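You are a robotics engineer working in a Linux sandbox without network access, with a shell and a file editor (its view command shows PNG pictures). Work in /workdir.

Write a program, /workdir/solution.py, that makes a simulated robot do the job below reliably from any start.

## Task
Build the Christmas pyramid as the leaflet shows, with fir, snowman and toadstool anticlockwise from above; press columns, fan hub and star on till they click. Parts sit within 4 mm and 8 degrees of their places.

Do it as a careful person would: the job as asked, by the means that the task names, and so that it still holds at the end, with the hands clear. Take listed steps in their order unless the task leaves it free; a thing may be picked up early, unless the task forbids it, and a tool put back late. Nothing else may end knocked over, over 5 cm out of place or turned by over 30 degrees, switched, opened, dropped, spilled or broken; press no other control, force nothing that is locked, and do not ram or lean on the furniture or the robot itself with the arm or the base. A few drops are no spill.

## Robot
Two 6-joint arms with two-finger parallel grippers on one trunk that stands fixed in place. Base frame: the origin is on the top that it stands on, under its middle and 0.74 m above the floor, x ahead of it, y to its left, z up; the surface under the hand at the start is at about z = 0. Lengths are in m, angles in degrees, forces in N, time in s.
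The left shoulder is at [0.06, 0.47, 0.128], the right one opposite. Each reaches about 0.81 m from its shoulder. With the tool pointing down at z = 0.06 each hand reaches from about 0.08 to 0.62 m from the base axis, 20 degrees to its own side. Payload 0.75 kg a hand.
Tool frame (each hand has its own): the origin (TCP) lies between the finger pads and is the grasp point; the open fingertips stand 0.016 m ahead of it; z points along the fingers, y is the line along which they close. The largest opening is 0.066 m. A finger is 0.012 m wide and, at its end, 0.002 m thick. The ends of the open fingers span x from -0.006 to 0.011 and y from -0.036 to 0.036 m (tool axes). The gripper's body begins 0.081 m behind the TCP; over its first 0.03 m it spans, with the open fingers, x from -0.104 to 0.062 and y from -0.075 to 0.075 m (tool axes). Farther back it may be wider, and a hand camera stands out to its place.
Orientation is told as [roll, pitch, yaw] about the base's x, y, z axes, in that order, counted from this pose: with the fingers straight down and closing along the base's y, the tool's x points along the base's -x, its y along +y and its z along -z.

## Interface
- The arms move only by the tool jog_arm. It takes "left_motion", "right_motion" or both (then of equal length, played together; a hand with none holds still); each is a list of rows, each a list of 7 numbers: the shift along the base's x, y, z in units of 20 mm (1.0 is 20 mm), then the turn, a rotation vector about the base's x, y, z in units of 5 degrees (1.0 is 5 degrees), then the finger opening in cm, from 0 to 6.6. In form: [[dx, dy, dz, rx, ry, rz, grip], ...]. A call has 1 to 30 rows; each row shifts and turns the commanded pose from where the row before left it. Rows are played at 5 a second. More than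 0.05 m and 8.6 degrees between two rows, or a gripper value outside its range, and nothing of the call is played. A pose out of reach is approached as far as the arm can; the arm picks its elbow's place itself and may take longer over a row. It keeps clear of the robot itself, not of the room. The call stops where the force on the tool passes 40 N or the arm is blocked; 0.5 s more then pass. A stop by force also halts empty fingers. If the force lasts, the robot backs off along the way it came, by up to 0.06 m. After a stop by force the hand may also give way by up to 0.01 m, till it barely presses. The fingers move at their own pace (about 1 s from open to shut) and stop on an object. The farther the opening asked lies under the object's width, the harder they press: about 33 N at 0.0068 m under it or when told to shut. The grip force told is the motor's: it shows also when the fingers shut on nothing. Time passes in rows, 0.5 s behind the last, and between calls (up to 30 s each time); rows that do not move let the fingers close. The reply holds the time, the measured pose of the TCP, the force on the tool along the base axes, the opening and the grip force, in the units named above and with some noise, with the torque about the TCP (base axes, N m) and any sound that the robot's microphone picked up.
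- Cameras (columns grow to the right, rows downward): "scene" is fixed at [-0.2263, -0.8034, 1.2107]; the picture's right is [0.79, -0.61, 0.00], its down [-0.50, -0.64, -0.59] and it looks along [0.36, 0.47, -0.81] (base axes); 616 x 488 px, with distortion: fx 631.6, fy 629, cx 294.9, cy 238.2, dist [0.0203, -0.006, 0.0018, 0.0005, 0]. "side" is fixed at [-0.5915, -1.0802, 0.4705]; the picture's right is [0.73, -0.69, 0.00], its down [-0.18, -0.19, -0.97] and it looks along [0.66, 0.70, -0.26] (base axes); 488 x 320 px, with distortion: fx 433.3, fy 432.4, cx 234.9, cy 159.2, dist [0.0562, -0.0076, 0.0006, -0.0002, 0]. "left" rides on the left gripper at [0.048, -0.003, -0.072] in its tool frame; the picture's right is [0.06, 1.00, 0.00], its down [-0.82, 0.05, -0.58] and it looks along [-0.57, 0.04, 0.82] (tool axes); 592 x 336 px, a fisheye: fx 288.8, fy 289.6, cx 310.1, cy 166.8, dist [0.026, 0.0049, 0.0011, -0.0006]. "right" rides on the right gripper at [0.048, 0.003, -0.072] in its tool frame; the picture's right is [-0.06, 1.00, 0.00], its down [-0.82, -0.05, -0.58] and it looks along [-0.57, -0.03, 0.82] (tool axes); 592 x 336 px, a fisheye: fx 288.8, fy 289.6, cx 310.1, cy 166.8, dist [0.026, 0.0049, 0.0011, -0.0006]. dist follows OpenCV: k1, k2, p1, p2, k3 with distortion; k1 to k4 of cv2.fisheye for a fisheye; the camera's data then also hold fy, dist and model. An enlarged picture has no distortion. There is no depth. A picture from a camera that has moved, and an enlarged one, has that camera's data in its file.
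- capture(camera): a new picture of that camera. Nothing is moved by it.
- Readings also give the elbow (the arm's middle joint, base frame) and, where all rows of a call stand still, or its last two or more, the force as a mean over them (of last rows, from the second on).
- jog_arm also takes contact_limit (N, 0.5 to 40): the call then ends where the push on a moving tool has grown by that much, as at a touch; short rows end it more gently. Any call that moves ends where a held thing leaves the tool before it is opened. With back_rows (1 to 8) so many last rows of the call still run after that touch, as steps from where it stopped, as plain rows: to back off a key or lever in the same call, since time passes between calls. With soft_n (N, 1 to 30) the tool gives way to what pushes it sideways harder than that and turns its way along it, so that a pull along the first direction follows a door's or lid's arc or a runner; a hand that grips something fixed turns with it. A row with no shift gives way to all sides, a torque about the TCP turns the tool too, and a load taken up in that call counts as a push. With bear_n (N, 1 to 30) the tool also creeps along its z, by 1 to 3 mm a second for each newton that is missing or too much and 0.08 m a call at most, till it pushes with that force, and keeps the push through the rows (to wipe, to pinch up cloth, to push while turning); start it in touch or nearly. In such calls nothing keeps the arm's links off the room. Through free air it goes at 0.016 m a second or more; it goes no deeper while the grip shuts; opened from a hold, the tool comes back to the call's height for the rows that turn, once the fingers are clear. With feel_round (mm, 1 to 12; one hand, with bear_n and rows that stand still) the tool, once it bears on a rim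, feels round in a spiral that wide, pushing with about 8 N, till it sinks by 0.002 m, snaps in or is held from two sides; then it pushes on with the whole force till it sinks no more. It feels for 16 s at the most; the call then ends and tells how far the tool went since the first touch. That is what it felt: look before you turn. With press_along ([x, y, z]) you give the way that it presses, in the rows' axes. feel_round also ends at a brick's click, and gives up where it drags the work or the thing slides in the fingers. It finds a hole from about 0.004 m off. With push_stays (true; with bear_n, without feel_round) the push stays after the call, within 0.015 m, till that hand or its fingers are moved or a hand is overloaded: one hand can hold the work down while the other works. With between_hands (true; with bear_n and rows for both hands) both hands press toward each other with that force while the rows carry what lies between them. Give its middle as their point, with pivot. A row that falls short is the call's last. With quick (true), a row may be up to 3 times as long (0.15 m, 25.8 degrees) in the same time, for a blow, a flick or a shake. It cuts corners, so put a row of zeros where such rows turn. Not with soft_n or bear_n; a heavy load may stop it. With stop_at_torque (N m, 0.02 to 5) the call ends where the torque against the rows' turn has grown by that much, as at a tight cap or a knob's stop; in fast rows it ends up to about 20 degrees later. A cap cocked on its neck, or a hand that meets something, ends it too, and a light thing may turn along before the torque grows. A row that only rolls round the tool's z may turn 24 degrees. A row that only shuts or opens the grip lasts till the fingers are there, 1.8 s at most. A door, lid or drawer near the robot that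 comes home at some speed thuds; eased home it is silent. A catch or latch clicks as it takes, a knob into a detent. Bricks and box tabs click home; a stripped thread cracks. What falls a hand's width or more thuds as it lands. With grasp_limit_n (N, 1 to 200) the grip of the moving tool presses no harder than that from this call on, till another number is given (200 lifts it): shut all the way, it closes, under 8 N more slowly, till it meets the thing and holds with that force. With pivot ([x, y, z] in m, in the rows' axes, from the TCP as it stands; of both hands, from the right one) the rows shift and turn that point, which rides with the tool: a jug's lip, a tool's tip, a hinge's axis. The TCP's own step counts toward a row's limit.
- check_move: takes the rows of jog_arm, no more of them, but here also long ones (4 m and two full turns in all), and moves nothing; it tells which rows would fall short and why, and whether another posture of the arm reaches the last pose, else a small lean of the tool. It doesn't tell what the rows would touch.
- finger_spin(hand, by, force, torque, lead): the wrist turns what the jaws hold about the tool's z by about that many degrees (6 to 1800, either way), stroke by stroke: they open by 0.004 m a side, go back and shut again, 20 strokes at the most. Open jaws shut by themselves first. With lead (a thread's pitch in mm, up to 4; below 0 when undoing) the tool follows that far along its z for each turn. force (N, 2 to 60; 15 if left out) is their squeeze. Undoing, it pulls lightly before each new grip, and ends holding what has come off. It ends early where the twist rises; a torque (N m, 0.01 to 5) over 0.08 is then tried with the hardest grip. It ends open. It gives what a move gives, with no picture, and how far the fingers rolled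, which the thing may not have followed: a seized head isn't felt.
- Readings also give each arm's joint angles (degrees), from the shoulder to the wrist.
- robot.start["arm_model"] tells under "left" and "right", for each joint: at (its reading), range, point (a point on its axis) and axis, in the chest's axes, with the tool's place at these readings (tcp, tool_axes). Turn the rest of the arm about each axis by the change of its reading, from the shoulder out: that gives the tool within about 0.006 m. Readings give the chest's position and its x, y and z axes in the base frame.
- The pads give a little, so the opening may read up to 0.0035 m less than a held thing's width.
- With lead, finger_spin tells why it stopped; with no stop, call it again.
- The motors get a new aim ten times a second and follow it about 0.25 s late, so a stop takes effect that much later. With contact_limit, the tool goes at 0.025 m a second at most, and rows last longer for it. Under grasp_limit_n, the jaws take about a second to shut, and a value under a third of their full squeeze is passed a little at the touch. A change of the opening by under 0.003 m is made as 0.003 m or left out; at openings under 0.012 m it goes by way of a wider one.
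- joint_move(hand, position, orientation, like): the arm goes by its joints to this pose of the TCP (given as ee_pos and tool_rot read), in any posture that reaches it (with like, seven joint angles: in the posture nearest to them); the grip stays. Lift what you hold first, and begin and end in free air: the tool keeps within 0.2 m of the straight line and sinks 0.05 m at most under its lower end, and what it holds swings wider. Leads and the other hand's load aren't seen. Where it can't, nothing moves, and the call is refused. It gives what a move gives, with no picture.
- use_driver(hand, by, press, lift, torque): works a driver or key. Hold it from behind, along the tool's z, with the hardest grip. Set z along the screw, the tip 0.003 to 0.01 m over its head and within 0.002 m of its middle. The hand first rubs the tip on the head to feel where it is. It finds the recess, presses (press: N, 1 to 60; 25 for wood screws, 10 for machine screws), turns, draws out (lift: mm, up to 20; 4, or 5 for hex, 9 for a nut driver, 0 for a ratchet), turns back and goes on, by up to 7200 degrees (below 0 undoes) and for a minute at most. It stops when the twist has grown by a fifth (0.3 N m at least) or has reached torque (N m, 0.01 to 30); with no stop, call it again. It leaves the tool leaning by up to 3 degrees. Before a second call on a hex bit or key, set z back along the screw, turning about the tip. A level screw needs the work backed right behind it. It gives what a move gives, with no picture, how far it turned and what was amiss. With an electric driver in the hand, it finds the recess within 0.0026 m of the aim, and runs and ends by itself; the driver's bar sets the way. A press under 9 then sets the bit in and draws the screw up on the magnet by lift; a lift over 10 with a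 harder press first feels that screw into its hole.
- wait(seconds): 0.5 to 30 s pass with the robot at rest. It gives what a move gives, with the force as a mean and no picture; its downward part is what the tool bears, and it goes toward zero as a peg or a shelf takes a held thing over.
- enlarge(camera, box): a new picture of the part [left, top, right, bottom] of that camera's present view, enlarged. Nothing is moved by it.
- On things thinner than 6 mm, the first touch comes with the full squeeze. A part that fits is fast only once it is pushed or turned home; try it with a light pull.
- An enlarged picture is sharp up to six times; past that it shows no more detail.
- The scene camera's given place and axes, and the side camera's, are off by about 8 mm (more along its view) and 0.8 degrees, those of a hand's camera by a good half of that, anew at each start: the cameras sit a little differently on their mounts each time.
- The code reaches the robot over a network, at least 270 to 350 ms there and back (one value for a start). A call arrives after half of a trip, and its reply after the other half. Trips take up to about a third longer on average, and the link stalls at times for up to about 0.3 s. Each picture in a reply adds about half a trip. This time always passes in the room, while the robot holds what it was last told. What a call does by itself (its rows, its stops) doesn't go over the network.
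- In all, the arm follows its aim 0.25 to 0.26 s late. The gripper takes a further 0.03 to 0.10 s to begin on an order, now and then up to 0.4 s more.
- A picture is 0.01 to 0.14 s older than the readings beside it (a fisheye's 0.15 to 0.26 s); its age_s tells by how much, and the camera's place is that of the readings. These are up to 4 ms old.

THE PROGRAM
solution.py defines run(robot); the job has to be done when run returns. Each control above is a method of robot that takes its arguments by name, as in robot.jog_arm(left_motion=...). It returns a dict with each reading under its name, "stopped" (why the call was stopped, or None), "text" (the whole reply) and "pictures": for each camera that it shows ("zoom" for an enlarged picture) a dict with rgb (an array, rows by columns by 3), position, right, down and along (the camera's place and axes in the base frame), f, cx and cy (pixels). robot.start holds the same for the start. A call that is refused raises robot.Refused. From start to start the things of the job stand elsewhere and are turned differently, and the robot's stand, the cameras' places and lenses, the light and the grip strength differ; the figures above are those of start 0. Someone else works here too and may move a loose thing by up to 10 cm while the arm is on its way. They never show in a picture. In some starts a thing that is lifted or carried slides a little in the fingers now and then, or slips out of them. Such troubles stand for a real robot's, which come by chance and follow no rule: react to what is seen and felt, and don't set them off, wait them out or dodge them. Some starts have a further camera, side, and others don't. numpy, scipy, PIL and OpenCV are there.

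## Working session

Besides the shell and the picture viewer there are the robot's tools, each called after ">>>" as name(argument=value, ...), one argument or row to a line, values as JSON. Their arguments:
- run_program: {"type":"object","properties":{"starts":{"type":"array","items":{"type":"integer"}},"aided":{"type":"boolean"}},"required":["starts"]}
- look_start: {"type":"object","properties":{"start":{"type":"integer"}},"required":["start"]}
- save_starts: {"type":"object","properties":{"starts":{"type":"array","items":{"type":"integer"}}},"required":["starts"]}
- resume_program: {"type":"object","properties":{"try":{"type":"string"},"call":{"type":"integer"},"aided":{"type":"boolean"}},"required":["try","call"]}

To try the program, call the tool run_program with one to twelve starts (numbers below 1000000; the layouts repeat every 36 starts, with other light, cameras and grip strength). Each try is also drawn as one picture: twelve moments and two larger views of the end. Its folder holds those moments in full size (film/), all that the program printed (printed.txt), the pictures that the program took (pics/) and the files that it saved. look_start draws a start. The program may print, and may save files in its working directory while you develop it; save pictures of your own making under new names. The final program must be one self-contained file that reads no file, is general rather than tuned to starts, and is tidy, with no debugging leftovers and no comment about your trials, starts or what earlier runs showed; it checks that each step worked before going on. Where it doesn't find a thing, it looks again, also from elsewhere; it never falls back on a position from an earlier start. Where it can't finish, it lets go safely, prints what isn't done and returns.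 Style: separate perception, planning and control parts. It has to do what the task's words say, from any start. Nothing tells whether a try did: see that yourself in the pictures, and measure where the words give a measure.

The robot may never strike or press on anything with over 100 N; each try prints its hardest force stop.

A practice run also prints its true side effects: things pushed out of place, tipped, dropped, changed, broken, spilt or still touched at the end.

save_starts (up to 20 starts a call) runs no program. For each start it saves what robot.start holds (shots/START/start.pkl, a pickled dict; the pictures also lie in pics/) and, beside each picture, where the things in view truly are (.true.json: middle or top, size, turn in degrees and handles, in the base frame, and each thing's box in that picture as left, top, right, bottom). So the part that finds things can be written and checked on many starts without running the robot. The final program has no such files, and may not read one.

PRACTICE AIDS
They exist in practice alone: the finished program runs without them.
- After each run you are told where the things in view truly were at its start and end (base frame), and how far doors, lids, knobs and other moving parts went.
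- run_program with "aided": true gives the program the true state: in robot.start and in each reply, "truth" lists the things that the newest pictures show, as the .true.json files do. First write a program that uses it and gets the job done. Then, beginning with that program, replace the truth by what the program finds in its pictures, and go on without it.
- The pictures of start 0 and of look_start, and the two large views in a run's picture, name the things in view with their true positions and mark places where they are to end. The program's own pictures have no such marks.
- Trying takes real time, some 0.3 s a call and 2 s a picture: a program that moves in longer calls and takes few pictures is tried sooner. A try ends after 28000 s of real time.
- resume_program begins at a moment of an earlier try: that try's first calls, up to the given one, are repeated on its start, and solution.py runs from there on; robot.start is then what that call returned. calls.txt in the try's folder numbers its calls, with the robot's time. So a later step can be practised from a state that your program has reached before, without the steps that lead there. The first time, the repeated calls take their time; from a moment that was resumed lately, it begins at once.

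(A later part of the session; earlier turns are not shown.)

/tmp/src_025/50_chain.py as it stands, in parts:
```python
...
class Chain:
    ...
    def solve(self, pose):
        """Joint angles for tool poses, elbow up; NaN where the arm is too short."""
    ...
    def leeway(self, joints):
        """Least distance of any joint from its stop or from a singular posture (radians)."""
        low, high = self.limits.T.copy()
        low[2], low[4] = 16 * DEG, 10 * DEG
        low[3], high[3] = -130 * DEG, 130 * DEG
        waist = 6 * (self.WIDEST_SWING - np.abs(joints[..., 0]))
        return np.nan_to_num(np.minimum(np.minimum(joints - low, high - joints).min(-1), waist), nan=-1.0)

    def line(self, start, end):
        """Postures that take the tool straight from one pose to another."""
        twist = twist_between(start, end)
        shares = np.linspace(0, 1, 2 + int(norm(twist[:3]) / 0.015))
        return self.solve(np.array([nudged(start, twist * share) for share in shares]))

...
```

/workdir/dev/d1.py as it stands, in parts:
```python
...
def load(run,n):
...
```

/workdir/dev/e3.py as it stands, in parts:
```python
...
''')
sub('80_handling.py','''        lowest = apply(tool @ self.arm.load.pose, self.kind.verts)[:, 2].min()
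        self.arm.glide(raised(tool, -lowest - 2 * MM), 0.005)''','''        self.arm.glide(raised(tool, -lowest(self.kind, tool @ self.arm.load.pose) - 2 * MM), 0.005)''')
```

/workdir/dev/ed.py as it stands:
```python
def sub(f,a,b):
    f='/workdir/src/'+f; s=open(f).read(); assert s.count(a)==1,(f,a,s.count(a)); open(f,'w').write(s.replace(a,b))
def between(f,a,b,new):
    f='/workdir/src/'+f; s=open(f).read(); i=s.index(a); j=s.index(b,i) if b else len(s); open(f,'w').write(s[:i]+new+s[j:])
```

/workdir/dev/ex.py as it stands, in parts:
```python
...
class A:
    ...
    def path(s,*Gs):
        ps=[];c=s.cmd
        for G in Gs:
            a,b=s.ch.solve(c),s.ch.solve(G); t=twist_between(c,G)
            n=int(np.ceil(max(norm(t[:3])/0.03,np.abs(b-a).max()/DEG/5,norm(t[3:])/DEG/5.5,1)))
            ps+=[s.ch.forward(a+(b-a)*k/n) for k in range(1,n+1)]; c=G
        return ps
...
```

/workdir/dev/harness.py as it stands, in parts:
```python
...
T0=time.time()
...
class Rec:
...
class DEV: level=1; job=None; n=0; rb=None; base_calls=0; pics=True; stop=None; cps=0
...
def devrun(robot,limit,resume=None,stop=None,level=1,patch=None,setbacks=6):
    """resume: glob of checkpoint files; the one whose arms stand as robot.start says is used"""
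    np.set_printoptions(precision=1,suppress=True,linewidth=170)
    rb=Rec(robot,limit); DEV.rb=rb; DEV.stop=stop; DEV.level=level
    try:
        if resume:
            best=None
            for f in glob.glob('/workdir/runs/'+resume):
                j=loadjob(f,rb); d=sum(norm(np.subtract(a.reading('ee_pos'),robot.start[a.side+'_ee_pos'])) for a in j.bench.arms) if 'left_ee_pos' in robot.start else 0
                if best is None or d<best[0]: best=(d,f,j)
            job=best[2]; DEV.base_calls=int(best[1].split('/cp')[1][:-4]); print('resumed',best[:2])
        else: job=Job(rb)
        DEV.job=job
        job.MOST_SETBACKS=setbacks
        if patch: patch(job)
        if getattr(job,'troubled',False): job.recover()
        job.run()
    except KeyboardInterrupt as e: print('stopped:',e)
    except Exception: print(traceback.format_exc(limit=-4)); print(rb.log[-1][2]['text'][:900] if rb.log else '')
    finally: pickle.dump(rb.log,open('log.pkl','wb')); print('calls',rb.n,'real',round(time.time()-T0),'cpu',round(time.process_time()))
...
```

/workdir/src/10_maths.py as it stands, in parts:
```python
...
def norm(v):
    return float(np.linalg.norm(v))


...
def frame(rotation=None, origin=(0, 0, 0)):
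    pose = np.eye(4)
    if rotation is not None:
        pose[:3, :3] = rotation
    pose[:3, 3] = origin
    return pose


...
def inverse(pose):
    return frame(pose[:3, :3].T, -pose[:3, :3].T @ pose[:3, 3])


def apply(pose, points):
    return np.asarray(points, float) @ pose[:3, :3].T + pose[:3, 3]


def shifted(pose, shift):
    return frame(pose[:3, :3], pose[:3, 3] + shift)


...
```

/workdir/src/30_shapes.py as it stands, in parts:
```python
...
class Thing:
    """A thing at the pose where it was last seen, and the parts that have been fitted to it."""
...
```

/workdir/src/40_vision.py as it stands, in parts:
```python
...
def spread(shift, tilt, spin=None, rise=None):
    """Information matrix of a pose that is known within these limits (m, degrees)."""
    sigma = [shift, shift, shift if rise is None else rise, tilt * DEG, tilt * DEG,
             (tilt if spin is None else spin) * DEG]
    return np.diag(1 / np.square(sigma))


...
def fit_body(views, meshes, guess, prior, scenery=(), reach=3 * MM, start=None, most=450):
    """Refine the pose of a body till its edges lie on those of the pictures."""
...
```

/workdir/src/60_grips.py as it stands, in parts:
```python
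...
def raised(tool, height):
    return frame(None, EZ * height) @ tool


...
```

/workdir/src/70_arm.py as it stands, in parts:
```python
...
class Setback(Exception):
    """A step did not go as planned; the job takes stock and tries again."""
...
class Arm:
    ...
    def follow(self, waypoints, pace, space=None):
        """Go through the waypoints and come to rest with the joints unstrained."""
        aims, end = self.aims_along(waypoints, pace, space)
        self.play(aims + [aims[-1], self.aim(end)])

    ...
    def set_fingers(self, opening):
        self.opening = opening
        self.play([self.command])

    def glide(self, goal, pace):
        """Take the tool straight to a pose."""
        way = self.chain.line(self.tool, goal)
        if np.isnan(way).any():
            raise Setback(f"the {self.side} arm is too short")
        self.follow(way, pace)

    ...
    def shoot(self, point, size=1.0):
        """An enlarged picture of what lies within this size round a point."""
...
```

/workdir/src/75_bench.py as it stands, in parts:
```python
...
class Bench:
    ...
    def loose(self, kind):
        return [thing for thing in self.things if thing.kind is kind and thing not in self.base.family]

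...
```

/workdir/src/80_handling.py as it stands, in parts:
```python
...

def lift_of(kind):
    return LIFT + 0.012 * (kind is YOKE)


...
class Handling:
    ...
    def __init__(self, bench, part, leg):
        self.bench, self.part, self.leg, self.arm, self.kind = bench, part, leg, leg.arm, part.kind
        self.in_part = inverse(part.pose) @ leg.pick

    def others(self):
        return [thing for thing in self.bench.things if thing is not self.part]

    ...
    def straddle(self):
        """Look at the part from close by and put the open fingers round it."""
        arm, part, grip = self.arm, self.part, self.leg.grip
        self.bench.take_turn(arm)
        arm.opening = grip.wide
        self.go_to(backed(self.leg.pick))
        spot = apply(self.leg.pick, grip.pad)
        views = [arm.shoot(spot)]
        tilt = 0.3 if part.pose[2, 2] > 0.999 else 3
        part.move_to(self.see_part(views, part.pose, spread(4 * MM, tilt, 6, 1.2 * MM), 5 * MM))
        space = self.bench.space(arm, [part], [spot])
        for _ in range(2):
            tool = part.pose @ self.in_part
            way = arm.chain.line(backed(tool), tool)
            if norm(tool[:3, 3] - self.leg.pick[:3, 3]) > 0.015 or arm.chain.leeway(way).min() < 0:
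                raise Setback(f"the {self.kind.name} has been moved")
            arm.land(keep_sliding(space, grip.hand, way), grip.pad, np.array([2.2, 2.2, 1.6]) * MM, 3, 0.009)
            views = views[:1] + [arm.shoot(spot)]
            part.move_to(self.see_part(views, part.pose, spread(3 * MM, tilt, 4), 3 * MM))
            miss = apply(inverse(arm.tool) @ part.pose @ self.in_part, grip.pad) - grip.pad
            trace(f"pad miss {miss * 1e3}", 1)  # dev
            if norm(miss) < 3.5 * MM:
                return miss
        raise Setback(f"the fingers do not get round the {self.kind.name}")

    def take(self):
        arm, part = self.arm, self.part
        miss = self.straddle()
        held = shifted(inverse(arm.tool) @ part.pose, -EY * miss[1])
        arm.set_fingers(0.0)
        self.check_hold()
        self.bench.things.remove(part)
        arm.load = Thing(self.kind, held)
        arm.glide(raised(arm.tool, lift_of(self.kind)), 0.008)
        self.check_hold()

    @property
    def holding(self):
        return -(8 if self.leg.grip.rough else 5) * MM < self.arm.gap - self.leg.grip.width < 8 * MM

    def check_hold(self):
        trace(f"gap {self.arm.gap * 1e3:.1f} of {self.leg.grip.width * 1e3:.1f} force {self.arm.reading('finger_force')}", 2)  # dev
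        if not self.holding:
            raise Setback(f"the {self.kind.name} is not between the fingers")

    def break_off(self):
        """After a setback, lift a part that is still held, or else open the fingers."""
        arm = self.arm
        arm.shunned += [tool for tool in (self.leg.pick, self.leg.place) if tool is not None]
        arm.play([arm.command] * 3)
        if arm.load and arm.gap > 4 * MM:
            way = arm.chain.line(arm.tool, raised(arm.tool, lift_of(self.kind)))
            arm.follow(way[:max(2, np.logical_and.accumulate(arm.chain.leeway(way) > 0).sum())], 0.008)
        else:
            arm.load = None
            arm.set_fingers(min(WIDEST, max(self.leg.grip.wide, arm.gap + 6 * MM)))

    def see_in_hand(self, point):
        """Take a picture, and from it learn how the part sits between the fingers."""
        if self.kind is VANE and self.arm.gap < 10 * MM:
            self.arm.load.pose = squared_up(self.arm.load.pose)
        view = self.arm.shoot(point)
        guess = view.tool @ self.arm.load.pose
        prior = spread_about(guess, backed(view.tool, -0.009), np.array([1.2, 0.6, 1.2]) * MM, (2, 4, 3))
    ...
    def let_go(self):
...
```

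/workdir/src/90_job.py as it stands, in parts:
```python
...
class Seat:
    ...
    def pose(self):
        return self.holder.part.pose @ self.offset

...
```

```bash
cd /workdir/dev; cat ed.py; cat eng.py; python3 - <<'EOF'
from ed import *
sub('80_handling.py','''        self.in_part = inverse(part.pose) @ leg.pick
''','''        self.in_part, self.latest = inverse(part.pose) @ leg.pick, None
''')
sub('80_handling.py','''            if norm(miss) < 3.5 * MM:
                return miss
''','''            if norm(miss) < 3.5 * MM:
                return miss, views[-1]
''')
sub('80_handling.py','''        self.in_part, self.latest = inverse(part.pose) @ leg.pick, None
''','''        self.in_part = inverse(part.pose) @ leg.pick
''')
between('80_handling.py','    def take(self):','    @property\n    def holding','''    def take(self):
        arm, part = self.arm, self.part
        miss, view = self.straddle()
        held = shifted(inverse(arm.tool) @ part.pose, -EY * miss[1])
        arm.set_fingers(0.0)
        self.check_hold()
        self.bench.things.remove(part)
        arm.load, above = Thing(self.kind, held), raised(arm.tool, lift_of(self.kind))
        for tray in self.bench.loose(TRAY):
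            if self.kind is VANE and part.pose[2, 3] > 0.022 and norm(tray.middle - part.pose[:3, 3]) < 0.085:
                self.work_loose(tray, view)
        arm.glide(above, 0.008)
        self.check_hold()

    def work_loose(self, tray, before):
        """Rock a vane up its slot, where it is apt to jam, and give up if the tray comes along."""
        def see_tray(view, vane, prior, reach):
            scenery = [thing.body for thing in self.others() if thing is not tray] + [(VANE.meshes, vane)]
            fit = fit_body([view], TRAY.meshes, tray.pose, prior, scenery, reach)
            return fit.pose if fit.quality > 0.3 else tray.pose

        arm, start, slot = self.arm, self.arm.tool, self.part.pose[:3, 3]
        tray.pose = see_tray(before, self.part.pose, spread(2 * MM, 0.3, 2, 1 * MM), 3 * MM)
        pivot = raised(self.part.pose, -6 * MM)
        tools = [raised(pivot @ frame(rot(lean)) @ inverse(pivot) @ start, step * MM) for step, lean in enumerate(ROCKING)]
        way = arm.chain.solve(np.array(tools))
        if not arm.chain.leeway(way).min() > 0:
            way = arm.chain.line(start, tools[-1])
        arm.follow(way, 0.01)
        view = arm.shoot(slot)
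        seen = see_tray(view, view.tool @ arm.load.pose, spread(2 * MM, 5, 2, 6 * MM), 8 * MM)
        trace(f"tray rise {(apply(seen @ inverse(tray.pose), slot) - slot) * 1e3}", 1, view, TRAY, seen)  # dev
        if apply(seen @ inverse(tray.pose), slot)[2] > slot[2] + 4.5 * MM:
            arm.glide(start, 0.005)
            self.let_go()
            raise Setback("the vane sticks in the tray")

''')
sub('80_handling.py','''

def lift_of(kind):''','''
# How a vane is leant, millimetre by millimetre, on its way out of the tray.
ROCKING = np.array([0 * EX] + [EX, -EX, 0 * EX, EY, -EY, 0 * EX] * 2) * 4 * DEG


def lift_of(kind):''')
EOF
grep -n "def leeway" -A8 ../src/50_chain.py; cat ../src/50_chain.py | sed -n 1,100p
```

```text
def sub(f,a,b):
    f='/workdir/src/'+f; s=open(f).read(); assert s.count(a)==1,(f,a,s.count(a)); open(f,'w').write(s.replace(a,b))
def between(f,a,b,new):
    f='/workdir/src/'+f; s=open(f).read(); i=s.index(a); j=s.index(b,i) if b else len(s); open(f,'w').write(s[:i]+new+s[j:])
import glob,os,pickle,time,sys,json
for _f in sorted(glob.glob('/workdir/src/*.py')):
    exec(compile(open(_f).read(),_f,'exec'),globals())
np.set_printoptions(precision=3,suppress=True,linewidth=170)
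def overlay(view,bodies,scenery=(),up=1,crop=False):
    im=np.ascontiguousarray(view.rgb[...,::-1]); im=cv2.resize(im,None,fx=up,fy=up,interpolation=cv2.INTER_CUBIC)
    allp=[]
    for i,(m,p) in enumerate(bodies):
        if p is None: continue
        o=Outline(view,m,p,list(scenery)+[b for j,b in enumerate(bodies) if j!=i and b[1] is not None],most=700)
        for u,pl in zip(o.pixels,o.plain):
            cv2.circle(im,tuple(np.rint(((u+.5)*up-.5)*8).astype(int)),6,(0,255,0) if pl else (255,0,255),-1,cv2.LINE_AA,3)
        allp.append(o.pixels)
    if crop and allp and len(np.vstack(allp)):
        a=np.vstack(allp)*up; c=(a.min(0)+a.max(0))/2; w=max(np.ptp(a,axis=0).max()*0.62,40)
        M=np.array([[crop/2/w,0,-(c[0]-w)*crop/2/w],[0,crop/2/w,-(c[1]-w)*crop/2/w]]); im=cv2.warpAffine(im,M,(crop,crop),flags=cv2.INTER_LINEAR)
    return im
def sheet(ims,out='/tmp/a.png',cols=3,size=None,labels=None):
    if size: ims=[cv2.resize(m,None,fx=size/max(m.shape[:2]),fy=size/max(m.shape[:2]),interpolation=cv2.INTER_AREA) for m in ims]
    h=max(m.shape[0] for m in ims); w=max(m.shape[1] for m in ims)
    W=np.zeros((h*((len(ims)+cols-1)//cols),w*cols,3),np.uint8)
    for i,m in enumerate(ims):
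        y,x=i//cols*h,i%cols*w; W[y:y+m.shape[0],x:x+m.shape[1]]=m
        cv2.putText(W,str(labels[i] if labels else i),(x+3,y+13),0,0.45,(0,255,255),1,cv2.LINE_AA)
    cv2.imwrite(out,W)
def loadpic(path):
    p=json.load(open(path[:-4]+'.json')); p['rgb']=cv2.imread(path)[...,::-1].copy(); return p
def scatter(x,y,c=None,xr=None,yr=None,size=(440,330),cr=None):
    x,y=np.array(x),np.array(y); xr=xr or (x.min(),x.max()); yr=yr or (y.min(),y.max()); im=np.full((size[1],size[0],3),255,np.uint8)
    c=np.zeros(len(x)) if c is None else np.array(c,float); cr=cr or (c.min(),c.max()+1e-9)
    cols=cv2.applyColorMap((np.clip((c-cr[0])/(cr[1]-cr[0]),0,1)*255).astype(np.uint8)[:,None],cv2.COLORMAP_JET)[:,0]
    X=lambda v:int(35+(v-xr[0])/(xr[1]-xr[0])*(size[0]-45)); Y=lambda v:int(size[1]-18-(v-yr[0])/(yr[1]-yr[0])*(size[1]-28))
    for v in np.linspace(*xr,6): cv2.line(im,(X(v),0),(X(v),size[1]),(220,)*3); cv2.putText(im,f'{v:.3g}',(X(v)-14,size[1]-3),0,.35,(0,0,0))
    for v in np.linspace(*yr,6): cv2.line(im,(0,Y(v)),(size[0],Y(v)),(220,)*3); cv2.putText(im,f'{v:.3g}',(0,Y(v)+3),0,.35,(0,0,0))
    for a,b,k in zip(x,y,cols): cv2.circle(im,(X(a),Y(b)),2,tuple(map(int,k)),-1)
    return im
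71:    def leeway(self, joints):
72-        """Least distance of any joint from its stop or from a singular posture (radians)."""
73-        low, high = self.limits.T.copy()
74-        low[2], low[4] = 16 * DEG, 10 * DEG
75-        low[3], high[3] = -130 * DEG, 130 * DEG
76-        waist = 6 * (self.WIDEST_SWING - np.abs(joints[..., 0]))
77-        return np.nan_to_num(np.minimum(np.minimum(joints - low, high - joints).min(-1), waist), nan=-1.0)
78-
79-    def line(self, start, end):
# ----------------------------------------------------------------------------
# Planning: the arm's joints
# ----------------------------------------------------------------------------

def about(axis, angles):
    """Rotation matrices about the y (1) or z (2) axis."""
    angles = np.asarray(angles, float)
    i, j = ((2, 0), (0, 1))[axis - 1]
    turn = np.zeros(angles.shape + (3, 3))
    turn[..., axis, axis] = 1
    turn[..., i, i] = turn[..., j, j] = np.cos(angles)
    turn[..., j, i] = np.sin(angles)
    turn[..., i, j] = -np.sin(angles)
    return turn


class Chain:
    """Waist, shoulder, elbow and a spherical wrist, measured from the robot's arm model."""

    AXES = (2, 1, 1, 2, 1, 2)
    SOFTNESS = np.array([3.0, 1.72, 1.58, 5.6, 5.6, 5.6]) * DEG
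    HAND_WEIGHT = 10.0
    WIDEST_SWING = 74 * DEG
    PLAY = np.array([0.27, 0.09, 0.13, 0.18, 0.18, 0.18]) * DEG

    def __init__(self, model, chest):
        used = [i for i, axis in enumerate(model["axis"]) if norm(axis) > 0.5]
        points = np.array(model["point"])[used] + chest
        sense = np.array([1.0 if axis == 1 else np.sign(model["axis"][0][2]) for axis in self.AXES])
        self.limits = np.sort(np.array(model["range"])[used] * DEG * sense[:, None], 1)
        self.shoulder = points[1]
        waist, lift = np.array(model["at"])[used][:2] * DEG * sense[:2]
        self.upper = (points[2] - points[1]) @ about(2, waist) @ about(1, lift) * [1, 0, 1]
        self.fore = norm(points[4] - points[2])
        self.hand = norm(np.array(model["tcp"]) + chest - points[4])

    def links(self, joints):
        """Axes of the joints, the points that they pass through, and the pose of the tool."""
        turn, turns = np.eye(3), []
        for axis, angle in zip(self.AXES, joints):
            turn = turn @ about(axis, angle)
            turns.append(turn)
        elbow = self.shoulder + turns[1] @ self.upper
        wrist = elbow + turns[2][:, 2] * self.fore
        axes = np.array([each[:, axis] for each, axis in zip(turns, self.AXES)])
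        points = np.array([self.shoulder, self.shoulder, elbow, wrist, wrist, wrist])
        return axes, points, frame(turn, wrist + turn[:, 2] * self.hand)

    def forward(self, joints):
        return self.links(joints)[2]

    def jacobian(self, joints):
        axes, points, tool = self.links(joints)
        return np.c_[np.cross(axes, tool[:3, 3] - points), axes].T

    def solve(self, pose):
        """Joint angles for tool poses, elbow up; NaN where the arm is too short."""
        reach = pose[..., :3, 3] - self.hand * pose[..., :3, 2] - self.shoulder
        waist = np.arctan2(reach[..., 1], reach[..., 0])
        length, upper = np.linalg.norm(reach, axis=-1), norm(self.upper)
        slant = np.arctan2(np.hypot(reach[..., 0], reach[..., 1]), reach[..., 2])
        crook = np.arctan2(self.upper[0], self.upper[2])
        with np.errstate(invalid="ignore"):
            lift = slant - crook - np.arccos((upper ** 2 + length ** 2 - self.fore ** 2) / (2 * upper * length))
            bend = crook + np.arccos((length ** 2 - upper ** 2 - self.fore ** 2) / (2 * upper * self.fore))
        rest = np.swapaxes(about(2, waist) @ about(1, lift + bend), -1, -2) @ pose[..., :3, :3]
        return np.stack([waist, lift, bend, np.arctan2(rest[..., 1, 2], rest[..., 0, 2]),
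                         np.arccos(np.clip(rest[..., 2, 2], -1, 1)),
                         np.arctan2(rest[..., 2, 1], -rest[..., 2, 0])], -1)

    def leeway(self, joints):
        """Least distance of any joint from its stop or from a singular posture (radians)."""
        low, high = self.limits.T.copy()
        low[2], low[4] = 16 * DEG, 10 * DEG
        low[3], high[3] = -130 * DEG, 130 * DEG
        waist = 6 * (self.WIDEST_SWING - np.abs(joints[..., 0]))
        return np.nan_to_num(np.minimum(np.minimum(joints - low, high - joints).min(-1), waist), nan=-1.0)

    def line(self, start, end):
        """Postures that take the tool straight from one pose to another."""
        twist = twist_between(start, end)
        shares = np.linspace(0, 1, 2 + int(norm(twist[:3]) / 0.015))
        return self.solve(np.array([nudged(start, twist * share) for share in shares]))

    def give(self, joints, push=0.0):
        """How far each joint yields to the arm's weight and to a downward push (N), and to friction."""
        axes, points, tool = self.links(joints)

        def moment(weight_at):
            arm = weight_at - points
            return axes[:, 1] * arm[:, 0] - axes[:, 0] * arm[:, 1]

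        load = moment(apply(tool, EZ * -0.138)) - push / self.HAND_WEIGHT * moment(apply(tool, EZ * 0.009))
        load[1:2] += 0.56 * moment(points[2])[1:2]
        load[1:3] += 0.23 * moment(points[3])[1:3]
        sag = load * self.SOFTNESS
        return sag, self.PLAY + 0.49 * np.abs(sag)
```

```bash
cd /workdir; cat src/45_detect.py src/35_paints.py
```

```text
# ----------------------------------------------------------------------------
# Perception: finding things
# ----------------------------------------------------------------------------

GOOD_FIT = 0.5


def bodies_near(things, kind, pose):
    """The bodies that could hide a thing at this pose, or be seen behind it."""
    middle = apply(pose, kind.middle)
    return [thing.body for thing in things if norm(thing.middle - middle) < thing.kind.radius + kind.radius + 0.12]


def best_views(views, kind, pose, count):
    """The views that show most of a thing at this pose."""
    points = apply(pose, kind.coarse[::max(1, len(kind.coarse) // 30)])
    worth = []
    for view in views:
        pixels = view.project(points)
        shown = view.lens.shows(pixels) & (view.cast(pixels, view.riders)[3] < 0)
        worth.append(shown.mean() ** 2 * view.scale(points.mean(0)))
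    return [views[i] for i in np.argsort(worth)[::-1][:count] if worth[i] > 0.1 * max(worth)]


def lowest(kind, pose):
    return apply(pose, kind.verts)[:, 2].min()


def grounded(kind, pose):
    """The pose set onto the table, unless it is clearly above it."""
    height = lowest(kind, pose)
    return shifted(pose, -EZ * height) if height < 3 * MM else pose


def settle(views, kind, guess, things, prior=None, reach=None):
    """Fit a thing to the views that show it best; unless told otherwise, it lies level."""
    prior = spread(0.02, 0.3, 20, 0.15 * MM) if prior is None else prior
    return fit_body(best_views(views, kind, guess, 3), kind.meshes, guess, prior, bodies_near(things, kind, guess),
                    reach or max(6 * MM, 0.1 * kind.radius), most=260)


def patches(view, kind, things, most=8):
    """Pixels in the middle of patches of a kind's paint that no known thing accounts for."""
    size = kind.radius * view.scale(view.on_level(view.lens.size / 2, 0)[0]) / 2
    open_ = 1 - cv2.dilate(view.covered(thing.body for thing in things), np.ones((9, 9), np.uint8))
    table = view.likeness(TABLE)
    paint = (np.maximum(view.likeness(kind.paint) - 0.6 * table - 0.3, 0) * open_)[::2, ::2]
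    weight = cv2.GaussianBlur(paint, (0, 0), max(1.0, 0.45 * size)) * cv2.blur(table[::2, ::2], (int(4 * size) + 3,) * 2)
    peaks = np.argwhere((weight == cv2.dilate(weight, np.ones((int(size) | 1,) * 2, np.uint8))) & (weight > 0.006))
    return sorted(((weight[y, x], (2.0 * x, 2.0 * y)) for y, x in peaks), reverse=True)[:most]


def poses_at(view, pixel, kind, rests, things):
    """The poses, out of these rests at all turns, that suit a patch best."""
    matches = []
    for rest in rests:
        middle = apply(rest, kind.middle)
        place = view.on_level(pixel, middle[2])[0] * [1, 1, 0]
        folds = kind.folds if abs(rest[2, 2]) > 0.99 else 1
        for yaw in np.arange(0, 360 / folds, 15) * DEG if folds else [0.0]:
            pose = upright(place, yaw) @ shifted(rest, -middle * [1, 1, 0])
            matches.append(slide_to_match(view, kind.meshes, pose, 0.7 * kind.radius,
                                          bodies_near(things, kind, pose), level=True))
    return [pose for pose, score in sorted(matches, key=lambda match: -match[1])[:2] if score > 0.2]


def find(views, kind, things, count=1, rests=None, within=None, prior=None):
    """Up to so many more things of a kind in these views, the best fit first."""
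    rests = kind.rests[:1] if rests is None else rests
    seeds = [(weight, view, pixel) for view in views for weight, pixel in patches(view, kind, things)]
    found, tried = [], []
    for _, view, pixel in sorted(seeds, key=lambda seed: -seed[0]):
        place = view.on_level(pixel, apply(rests[0], kind.middle)[2])[0]
        sure = [thing for thing in found if thing.quality > 0.72]
        if len(sure) >= count or len(tried) >= 6 + 3 * count:
            break
        if (within and not within(place) or sum(norm(place - other) < kind.radius for other in tried) >= 2
                or any(norm(place - thing.middle) < 0.7 * kind.radius for thing in sure)):
            continue
        tried.append(place)
        for guess in poses_at(view, pixel, kind, rests, things + sure):
            fit = settle(views, kind, guess, things + sure, prior)
            if fit.quality > GOOD_FIT and kind is not BASE and lowest(kind, fit.pose) < -2 * MM:
                fit = settle(views, kind, grounded(kind, fit.pose), things + sure, spread(0.02, 4, 20, 0.2 * MM), 9 * MM)
            if fit.quality > GOOD_FIT:
                found = distinct(found + [Thing(kind, fit.pose, fit.quality)])
            if fit.quality > 0.72:
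                break
    return found[:count]


def overlap(thing, other):
    apart = cdist(apply(thing.pose, thing.kind.coarse), apply(other.pose, other.kind.coarse))
    return np.mean(apart.min(1) < 7 * MM) > 0.3


def distinct(things):
    """Of things that take up the same room, the one that fits best."""
    kept = []
    for thing in sorted(things, key=lambda thing: -thing.quality):
        if not any(overlap(thing, other) for other in kept):
            kept.append(thing)
    return kept


def find_in_holder(views, kind, holder, things):
    """The things of a kind that stand in their places on a rack or tray."""
    found = []
    for slot in SLOTS[kind]:
        guess = holder.pose @ slot
        fit = settle(views, kind, guess, things, spread(2 * MM, 1.5, 5, 0.3 * MM), 3 * MM)
        if fit.quality > GOOD_FIT:
            found.append(Thing(kind, fit.pose, fit.quality))
    return distinct(found)


def spin_to_match(view, thing, scenery):
    """The pose of a thing that turns freely, by the marks off its axis and the parts fitted to it."""
    meshes = thing.assembly
    marks = [mesh for mesh in meshes if norm(mesh.centre[:2]) > 8 * MM]
    scenery = scenery + [([mesh for mesh in meshes if mesh not in marks], thing.pose)]

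    def score(pose):
        outline = Outline(view, marks, pose, scenery, most=100)
        count = outline.plain.sum()
        return outline.best_shift(max(3.0, 2 * MM * view.scale(thing.middle)))[1] * count / (count + 8) if count else 0.0

    def refine(pose):
        return fit_body([view], marks, pose, spread(1.5 * MM, 0.05, 4, 0.7 * MM), scenery, 4 * MM, most=200)

    best = refine(thing.pose)
    if best.quality < 0.65:
        half = 180 / thing.kind.folds
        poses = sorted(thing.pose @ turns_about_z(np.arange(-half, half, 6) * DEG), key=score)[-2:]
        trace(f"spin {thing.kind.name} q{best.quality:.2f} n{best.count} -> {[(round(heading(inverse(thing.pose) @ p) / DEG), round(refine(p).quality, 2)) for p in poses]}", 1)  # dev
        rival = max((refine(pose) for pose in poses), key=lambda fit: fit.quality * (fit.count > 30))
        best = rival if rival.quality * (rival.count > 30) > max(best.quality + 0.12, 0.45) else best
    return best.pose if best.quality > 0.4 else thing.pose


def on_bench(point):
    return 0.02 < point[0] < 0.7 and abs(point[1]) < 0.6


def find_loose(views, wanted, things, former=()):
    """The holders and as many loose parts as wanted: where they were, in usual poses, or else in any."""
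    found = []

    def add(kind, more):
        new = [thing for thing in more if not any(overlap(thing, other) for other in things + found if other.kind is kind)]
        found.extend(new[:max(0, wanted[kind] - sum(thing.kind is kind for thing in found))])

    def lacking():
        counts = ((kind, count - sum(thing.kind is kind for thing in found)) for kind, count in wanted.items())
        return ((kind, count) for kind, count in counts if count > 0)

    for thing in former:
        prior = spread(3 * MM, 0.3 if thing.pose[2, 2] > 0.999 else 3, 3, 0.15 * MM)
        others = things + [other for other in former if other is not thing]
        fit = settle(views, thing.kind, grounded(thing.kind, thing.pose), others, prior)
        if fit.quality > max(GOOD_FIT, 0.75 * thing.quality):
            add(thing.kind, [Thing(thing.kind, fit.pose, fit.quality)])
    for kind, count in lacking():
        for holder in [thing for thing in found if thing.kind is HOLDERS.get(kind)]:
            add(kind, find_in_holder(views, kind, holder, things + found))
        count -= sum(thing.kind is kind for thing in found)
        add(kind, find(views, kind, things + found, count, within=on_bench) if count else [])
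    for kind, count in lacking():
        add(kind, find(views, kind, things + found, count, kind.rests[:5], on_bench, spread(0.02, 15, 20, 8 * MM)))
    return [Thing(thing.kind, grounded(thing.kind, thing.pose), thing.quality) for thing in found]


def find_leaflet(views):
    """The leaflet, by the long straight front that it makes on the table."""
    cell = 5 * MM
    grid = np.mgrid[0.2:0.8:cell, -0.6:0.6:cell, 0:1].reshape(3, -1).T
    votes, looks = np.zeros(len(grid)), np.zeros(len(grid))
    for view in views:
        pixels = view.project(grid)
        shown = np.flatnonzero(view.lens.shows(pixels))
        x, y = pixels[shown].astype(int).T
        free = 1 - view.covered([])[y, x]
        votes[shown] += free * (2 * view.likeness(TABLE)[y, x] - 1)
        looks[shown] += free
    plan = (votes / np.maximum(looks, 1)).reshape(120, -1)

    def mean_of(x0, x1, y0, y1):
        means = cv2.blur(plan, (y1 - y0, x1 - x0), borderType=cv2.BORDER_CONSTANT)
        return np.roll(means, (-(x0 + x1) // 2, -(y0 + y1) // 2), (0, 1))

    parts = np.array([mean_of(-4, 0, -42, 42), -mean_of(0, 14, -42, 42), mean_of(-1, 5, 43, 49), mean_of(-1, 5, -49, -43),
                      -mean_of(0, 6, 36, 42), -mean_of(0, 6, -42, -36)])
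    score = parts.sum(0) + 2 * parts.min(0)
    guess = upright(grid[score.argmax()])
    fit = fit_body(best_views(views, LEAFLET, guess, 4), LEAFLET.meshes, guess, spread(0.01, 0.1, 2, 0.2 * MM), reach=0.01)
    return Thing(LEAFLET, fit.pose if fit.count else guess, fit.quality)


# ----------------------------------------------------------------------------
# Perception: paints
# ----------------------------------------------------------------------------

# A tone is log red/green, log blue/green and log brightness, less the camera's tint.
# Each paint has a few typical tones (shaded, lit, glaring): share, mean and spread.
PAINT_TONES = {
    TABLE: [(0.2, -0.05, 0.05, 4.7, 0.03, 0.03, 0.25), (0.72, -0.05, 0.05, 5.1, 0.022, 0.024, 0.18),
            (0.08, -0.025, 0.02, 5.39, 0.02, 0.02, 0.12)],
    WOOD: [(0.1, 0.3, -0.39, 4.3, 0.06, 0.06, 0.25), (0.25, 0.22, -0.31, 4.75, 0.045, 0.045, 0.23),
           (0.35, 0.14, -0.26, 5.2, 0.03, 0.035, 0.16), (0.3, 0.09, -0.2, 5.37, 0.035, 0.045, 0.11)],
    PALE: [(0.2, 0.15, -0.21, 4.5, 0.05, 0.055, 0.25), (0.35, 0.12, -0.2, 5.05, 0.03, 0.03, 0.2),
           (0.45, 0.08, -0.16, 5.33, 0.03, 0.035, 0.12)],
    BROWN: [(0.25, 0.34, -0.27, 4.35, 0.04, 0.04, 0.25), (0.55, 0.32, -0.25, 4.77, 0.03, 0.035, 0.15),
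            (0.2, 0.26, -0.19, 4.9, 0.04, 0.04, 0.13)],
    GOLD: [(0.25, 0.38, -0.72, 4.35, 0.08, 0.11, 0.25), (0.5, 0.21, -0.6, 4.96, 0.055, 0.08, 0.21),
           (0.25, 0.05, -0.28, 5.38, 0.05, 0.16, 0.14)],
    STEEL: [(0.6, 0.0, 0.0, 4.7, 0.04, 0.04, 0.35), (0.4, 0.05, -0.08, 5.1, 0.06, 0.08, 0.25)],
    WHITE: [(0.2, 0.09, -0.1, 4.8, 0.04, 0.04, 0.3), (0.3, 0.05, -0.06, 5.1, 0.035, 0.035, 0.25),
            (0.5, 0.01, -0.025, 5.5, 0.028, 0.03, 0.11)],
    RED: [(0.25, 0.66, 0.01, 4.1, 0.14, 0.05, 0.25), (0.5, 0.9, -0.06, 4.45, 0.14, 0.05, 0.25),
          (0.25, 0.42, -0.03, 5.05, 0.17, 0.035, 0.23)],
    GREEN: [(0.75, -0.33, -0.3, 4.3, 0.07, 0.07, 0.33), (0.25, -0.13, -0.14, 4.85, 0.06, 0.06, 0.4)],
    BLACK: [(0.7, 0.04, -0.03, 3.8, 0.035, 0.04, 0.28), (0.3, 0.03, -0.02, 4.8, 0.03, 0.03, 0.35)],
    HOLLOW: [(0.4, 0.47, -0.5, 3.85, 0.07, 0.09, 0.2), (0.4, 0.27, -0.2, 3.95, 0.08, 0.09, 0.27),
             (0.2, 0.45, -0.03, 3.7, 0.15, 0.06, 0.25)]}
HAZE = 14
TONE_LOW, TONE_STEP, TONE_COUNT = np.array([-0.9, -1.3, 2.7]), np.array([0.025, 0.025, 0.1]), np.array([100, 68, 32])


def tones_of(logs):
    return np.stack([logs[..., 0] - logs[..., 1], logs[..., 2] - logs[..., 1], logs.mean(-1)], -1)


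def tones(rgb):
    return tones_of(np.log(cv2.GaussianBlur(rgb.astype(np.float32), (0, 0), 0.8) + HAZE))


def clipped(tone):
    """What a camera makes of tones that are too bright for it."""
    logs = tone[:, [0, 2, 1]] * [1, 0, 1]
    return tones_of(np.minimum(logs - logs.mean(1, keepdims=True) + tone[:, 2:], np.log(255 + HAZE)))


def shade_numbers(tone):
    """The number of the cell that each tone falls in."""
    cells = np.clip((tone - np.float32(TONE_LOW)) / np.float32(TONE_STEP), 0, np.float32(TONE_COUNT - 1)).astype(np.int32)
    return (cells[..., 0] * int(TONE_COUNT[1]) + cells[..., 1]) * int(TONE_COUNT[2]) + cells[..., 2]


@lru_cache
def likeness_table(tint):
    """How well each cell of tones suits each paint under a tint, relative to the paint that suits it best."""
    steps = (np.arange(count) + 0.5 for count in (*TONE_COUNT[:2], 4 * TONE_COUNT[2] + 20))
    axes = [low + step * marks for low, step, marks in zip(TONE_LOW, TONE_STEP / [1, 1, 4], steps)]
    true = np.stack(np.meshgrid(*axes, indexing="ij"), -1).reshape(-1, 3)
    shades, plain_shades = shade_numbers(clipped(true)), shade_numbers(true)
    table = []
    for typical in PAINT_TONES.values():
        density = 0.0
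        for share, *values in typical:
            red, blue, light = (((axis - tint[i] - values[i]) / values[3 + i]) ** 2 for i, axis in enumerate(axes))
            distance = np.float32(red[:, None, None] + blue[:, None] + light).ravel()
            density = density + share / np.prod(values[3:]) / (1 + distance / 6) ** 4.5
        seen = np.bincount(shades, density, TONE_COUNT.prod()) + 0.01 * np.bincount(plain_shades, density)
        table.append(gaussian_filter(seen.reshape(TONE_COUNT), (0.5, 0.5, 0)).ravel())
    return np.sqrt(table / np.max(table, 0)).astype(np.float32)


def table_tint(pictures):
    """A camera's tint: how the table's tone in these pictures differs from its usual one."""
    tone = np.vstack([tones(rgb[::3, ::3])[rgb[::3, ::3].max(2) < 250] for rgb in pictures])
    tone = tone[tone[:, 2] > 4.3]
    blueness = tone[:, 1] - tone[:, 0]
    return tuple(np.median(tone[blueness > np.percentile(blueness, 55)], 0) - (-0.05, 0.05, 5.1))
```

```bash
cd /workdir; grep -E "==|!!|checkpoint" runs/028_start6/trace.txt | tail -14; cat > solution.py <<'EOF'
import sys; sys.path.insert(0,'/workdir/dev')
from harness import *
def run(robot):
    devrun(robot,1200,resume='028_start6/cp596.pkl',level=1,setbacks=2)
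EOF
cat > dev/build.py <<'EOF'
"""writes the self-contained program"""
import glob,sys,re
text=''
for f in sorted(glob.glob('/workdir/src/*.py')):
    text+=''.join(l for l in open(f) if not l.rstrip().endswith('# dev')).strip('\n')+'\n\n\n'
text+='def run(robot):\n    Job(robot).run()\n'
compile(text,'solution.py','exec')
open(sys.argv[1] if len(sys.argv)>1 else '/workdir/solution.py','w').write(text)
print(text.count('\n'),'lines; longest',max(map(len,text.split('\n'))))
EOF
python3 dev/build.py /tmp/s.py; python3 -m pyflakes /tmp/s.py 2>&1 | head
```

```text
 1265 checkpoint 502 real 2562 cpu 55
 1265 == star l tilt90^ pt[0.0, 0.0, 22.0] c7.6 e128 stop at [352.9 400.3  10.2]
 1308 checkpoint 516 real 2664 cpu 57
 1308 == turn fan -60 by -60 r tilt10v pt[10.0, 0.0, 8.0] c0.5 e94
 1338 checkpoint 528 real 2751 cpu 58
 1338 == vane l tilt40v pt[15.0, 0.0, 7.0] c3.2 e61  at [225.2 267.6  15.3]
 1394 checkpoint 550 real 2881 cpu 60
 1394 == vane l tilt20v pt[10.0, 0.0, 8.0] c1.9 e116 stop at [317.1 224.1  12.6]
 1434 checkpoint 564 real 2943 cpu 61
 1434 == vane l tilt30v pt[10.0, 0.0, 8.0] c0.8 e68  at [250.1 299.7  15.8]
 1482 checkpoint 584 real 3053 cpu 63
 1482 == turn fan -60 by -60 r tilt10v pt[10.0, 0.0, 8.0] c0.5 e95
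 1515 checkpoint 596 real 3142 cpu 65
 1515 == vane l tilt30v pt[10.0, 0.0, 8.0] c8.8 e40  at [462.3 477.8  15.4]
2517 lines; longest 127
python3.13: No module named pyflakes
```

>>> resume_program(
  try="028_start6",
  call=596,
)

```text
start 6: the program ran to its end; ended at 1515 s after 0 calls; force stops 0; side effects: none; picture: runs/030_start6/film.png
truly, at the start (base frame, m): round pyramid base middle [0.273, -0.095, 0.023], turned 4.0 degrees; spindle turntable middle [0.304, -0.305, 0.068], turned -95.0 degrees; little fir middle [0.28, -0.45, 0.028], turned -180.0 degrees; little snowman middle [0.165, -0.396, 0.026], turned -75.0 degrees; little toadstool middle [0.523, -0.439, 0.021], turned -67.0 degrees; thin taper middle [0.346, -0.486, 0.04], turned -90.0 degrees; thin taper middle [0.401, -0.486, 0.04], turned -90.0 degrees; thin taper middle [0.456, -0.486, 0.04], turned -90.0 degrees; three-armed yoke middle [0.447, -0.295, 0.006], turned -90.0 degrees; fan vane middle [0.315, 0.269, 0.008], turned 88.0 degrees; fan vane middle [0.465, 0.036, 0.008], turned -93.0 degrees; fan vane middle [0.347, 0.075, 0.008], turned 177.0 degrees; fan vane middle [0.19, 0.293, 0.008], turned 144.0 degrees; fan vane middle [0.34, 0.163, 0.03], turned 180.0 degrees; fan vane middle [0.534, 0.244, 0.008], turned 137.0 degrees; turned column middle [0.346, -0.43, 0.078], turned -90.0 degrees
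truly, at the end (base frame, m): round pyramid base middle [0.273, -0.095, 0.023], turned 4.0 degrees; spindle turntable middle [0.273, -0.095, 0.096], turned -7.0 degrees; little fir middle [0.246, -0.075, 0.064], turned 132.0 degrees; little snowman middle [0.269, -0.129, 0.062], turned 127.0 degrees; little toadstool middle [0.304, -0.082, 0.057], turned -12.0 degrees; thin taper middle [0.279, -0.179, 0.058], turned -24.0 degrees; thin taper middle [0.198, -0.059, 0.058], turned 122.0 degrees; thin taper middle [0.343, -0.048, 0.058], turned -85.0 degrees; three-armed yoke middle [0.288, -0.103, 0.135], turned -116.0 degrees; fan vane middle [0.294, -0.037, 0.169], turned 71.0 degrees; fan vane middle [0.212, -0.107, 0.169], turned -169.0 degrees; fan vane middle [0.233, -0.048, 0.169], turned 131.0 degrees; fan vane middle [0.253, -0.154, 0.169], turned -109.0 degrees; fan vane middle [0.334, -0.084, 0.169], turned 11.0 degrees; fan vane middle [0.483, 0.44, 0.008], turned -63.0 degrees; turned column middle [0.269, -0.026, 0.083], turned -38.0 degrees
resumed (0.0012639185722695405, '/workdir/runs/028_start6/cp596.pkl')
 1515 checkpoint 596 real 1658 cpu 3
 1515 == vane l tilt30v pt[10.0, 0.0, 8.0] c8.8 e40  at [462.3 477.8  15.4]
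stopped: wall clock
calls 0 real 1658 cpu 3
```

```bash
cd /workdir; python3 - <<'EOF'
s=open('dev/harness.py').read()
s=s.replace("    rb=Rec(robot,limit); DEV.rb=rb;","    global T0; T0=time.time()\n    rb=Rec(robot,limit); DEV.rb=rb;")
open('dev/harness.py','w').write(s)
EOF
```

```text
(no output)
```

>>> resume_program(
  try="028_start6",
  call=596,
)

```text
start 6: the program ran to its end; ended at 1637 s after 45 calls; force stops 0; side effects: none; picture: runs/031_start6/film.png
truly, at the start (base frame, m): round pyramid base middle [0.273, -0.095, 0.023], turned 4.0 degrees; spindle turntable middle [0.304, -0.305, 0.068], turned -95.0 degrees; little fir middle [0.28, -0.45, 0.028], turned -180.0 degrees; little snowman middle [0.165, -0.396, 0.026], turned -75.0 degrees; little toadstool middle [0.523, -0.439, 0.021], turned -67.0 degrees; thin taper middle [0.346, -0.486, 0.04], turned -90.0 degrees; thin taper middle [0.401, -0.486, 0.04], turned -90.0 degrees; thin taper middle [0.456, -0.486, 0.04], turned -90.0 degrees; three-armed yoke middle [0.447, -0.295, 0.006], turned -90.0 degrees; fan vane middle [0.315, 0.269, 0.008], turned 88.0 degrees; fan vane middle [0.465, 0.036, 0.008], turned -93.0 degrees; fan vane middle [0.347, 0.075, 0.008], turned 177.0 degrees; fan vane middle [0.19, 0.293, 0.008], turned 144.0 degrees; fan vane middle [0.34, 0.163, 0.03], turned 180.0 degrees; fan vane middle [0.534, 0.244, 0.008], turned 137.0 degrees; turned column middle [0.346, -0.43, 0.078], turned -90.0 degrees
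truly, at the end (base frame, m): round pyramid base middle [0.273, -0.095, 0.023], turned 4.0 degrees; spindle turntable middle [0.273, -0.095, 0.096], turned -7.0 degrees; little fir middle [0.246, -0.075, 0.064], turned 132.0 degrees; little snowman middle [0.269, -0.129, 0.062], turned 127.0 degrees; little toadstool middle [0.305, -0.082, 0.057], turned -12.0 degrees; thin taper middle [0.279, -0.179, 0.058], turned -24.0 degrees; thin taper middle [0.198, -0.059, 0.058], turned 122.0 degrees; thin taper middle [0.343, -0.048, 0.058], turned -85.0 degrees; three-armed yoke middle [0.289, -0.102, 0.135], turned -116.0 degrees; fan vane middle [0.294, -0.036, 0.169], turned 71.0 degrees; fan vane middle [0.212, -0.107, 0.169], turned -169.0 degrees; fan vane middle [0.233, -0.048, 0.169], turned 131.0 degrees; fan vane middle [0.253, -0.154, 0.169], turned -109.0 degrees; fan vane middle [0.334, -0.083, 0.169], turned 11.0 degrees; fan vane middle [0.314, -0.142, 0.169], turned -49.0 degrees; turned column middle [0.269, -0.026, 0.083], turned -38.0 degrees
resumed (0.001270469991071979, '/workdir/runs/028_start6/cp596.pkl')
 1515 checkpoint 596 real 0 cpu 2
 1515 == vane l tilt30v pt[10.0, 0.0, 8.0] c8.8 e40  at [462.3 477.8  15.4]
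 1524 see vane q0.78 0.77 n325 [-0.  -0.6  1.  -2.6  1.5  0.1] [1]
 1533 see vane q0.75 0.75 n715 [-0.3 -0.6 -0.7 -0.1 -0.1  0.2] [2]
 1533 pad miss [-0.5 -0.5  0.3]
 1546 see vane q0.75 0.70 n281 [-0.2 -1.2 -0.8  1.2 -0.1 -1.8] [3]
 1546 whole q0.62 n224 [ 0.3  0.4  0.1  0.  -0.  -0.2]
 1546 confirm hub q0.81 n193 [ 1.4  0.7 -0.   0.   0.  -0.7] [4]
 1560 sink to 11.5: at 10.9 off [1.2 0.1] F[3.9, -13.5, 4.7] 
 1562 sink to 5.5: at 6.3 off [0.4 0.6] F[1.8, -2.1, 0.3] 
 1565 sink to -1.0: at -1.4 off [-0.3 -0.1] F[-1.9, 3.8, -2.8] 
 1574 whole q0.71 n193 [-0.4  0.4  0.5  0.   0.   0.1]
 1574 confirm hub q0.80 n260 [-0.  -0.2 -0.1  0.   0.  -0.2] [5]
 1574 occupant vane q0.77 n259 [ 0.2 -0.3  0.4  0.8  1.5  0. ] [6]
 1574 checkpoint 619 real 82 cpu 4
 1574 == star l tilt50^ pt[0.0, 0.0, 22.0] c3.8 e85  at [294.  418.9  10.9]
 1587 see star q0.63 0.62 n326 [-4.   0.4  0.  -2.2  0.2  0.3] [7]
 1591 see star q0.62 0.62 n724 [ 0.3  0.3  0.2 -0.1 -0.1  0. ] [8]
 1591 pad miss [-0.7 -0.6  0.8]
 1603 see star q0.81 0.83 n382 [ 3.6  2.   2.9  4.1 -9.5  0. ] [9]
 1603 whole q0.70 n123 [ 0.3 -0.5 -0.7 -0.   0.   0.2]
 1603 confirm hub q0.73 n172 [ 0.2 -0.2  0.3 -0.   0.   0.3] [10]
 1611 sink to 5.3: at 7.3 off [ 0.3 -0.4] F[1.2, -0.5, -0.1] 
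 1613 sink to -1.0: at 0.4 off [0.9 0.3] F[-0.6, 2.6, -1.6] 
 1615  press 12: at 0.3 off [ 1. -0.] F[0.5, 1.1, 7.4] 
 1617  press 18: at 0.2 off [ 1.3 -0.2] F[-0.2, 3.0, 12.9] 
 1618  press 23: at -0.8 off [ 0.8 -1.3] F[-1.6, 2.9, 17.2] ['heard: snap']
 1630 whole q0.80 n225 [-0.7 -0.9 -0.8 -0.   0.   0. ]
 1630 confirm hub q0.77 n185 [ 0.2  0.1  0.2 -0.   0.   0.2] [11]
 1630 occupant star q0.81 n195 [-0.3 -0.1 -0.4 -0.   0.   0.8] [12]
 1630 checkpoint 640 real 154 cpu 6
The pyramid is built.
calls 45 real 158 cpu 6
```

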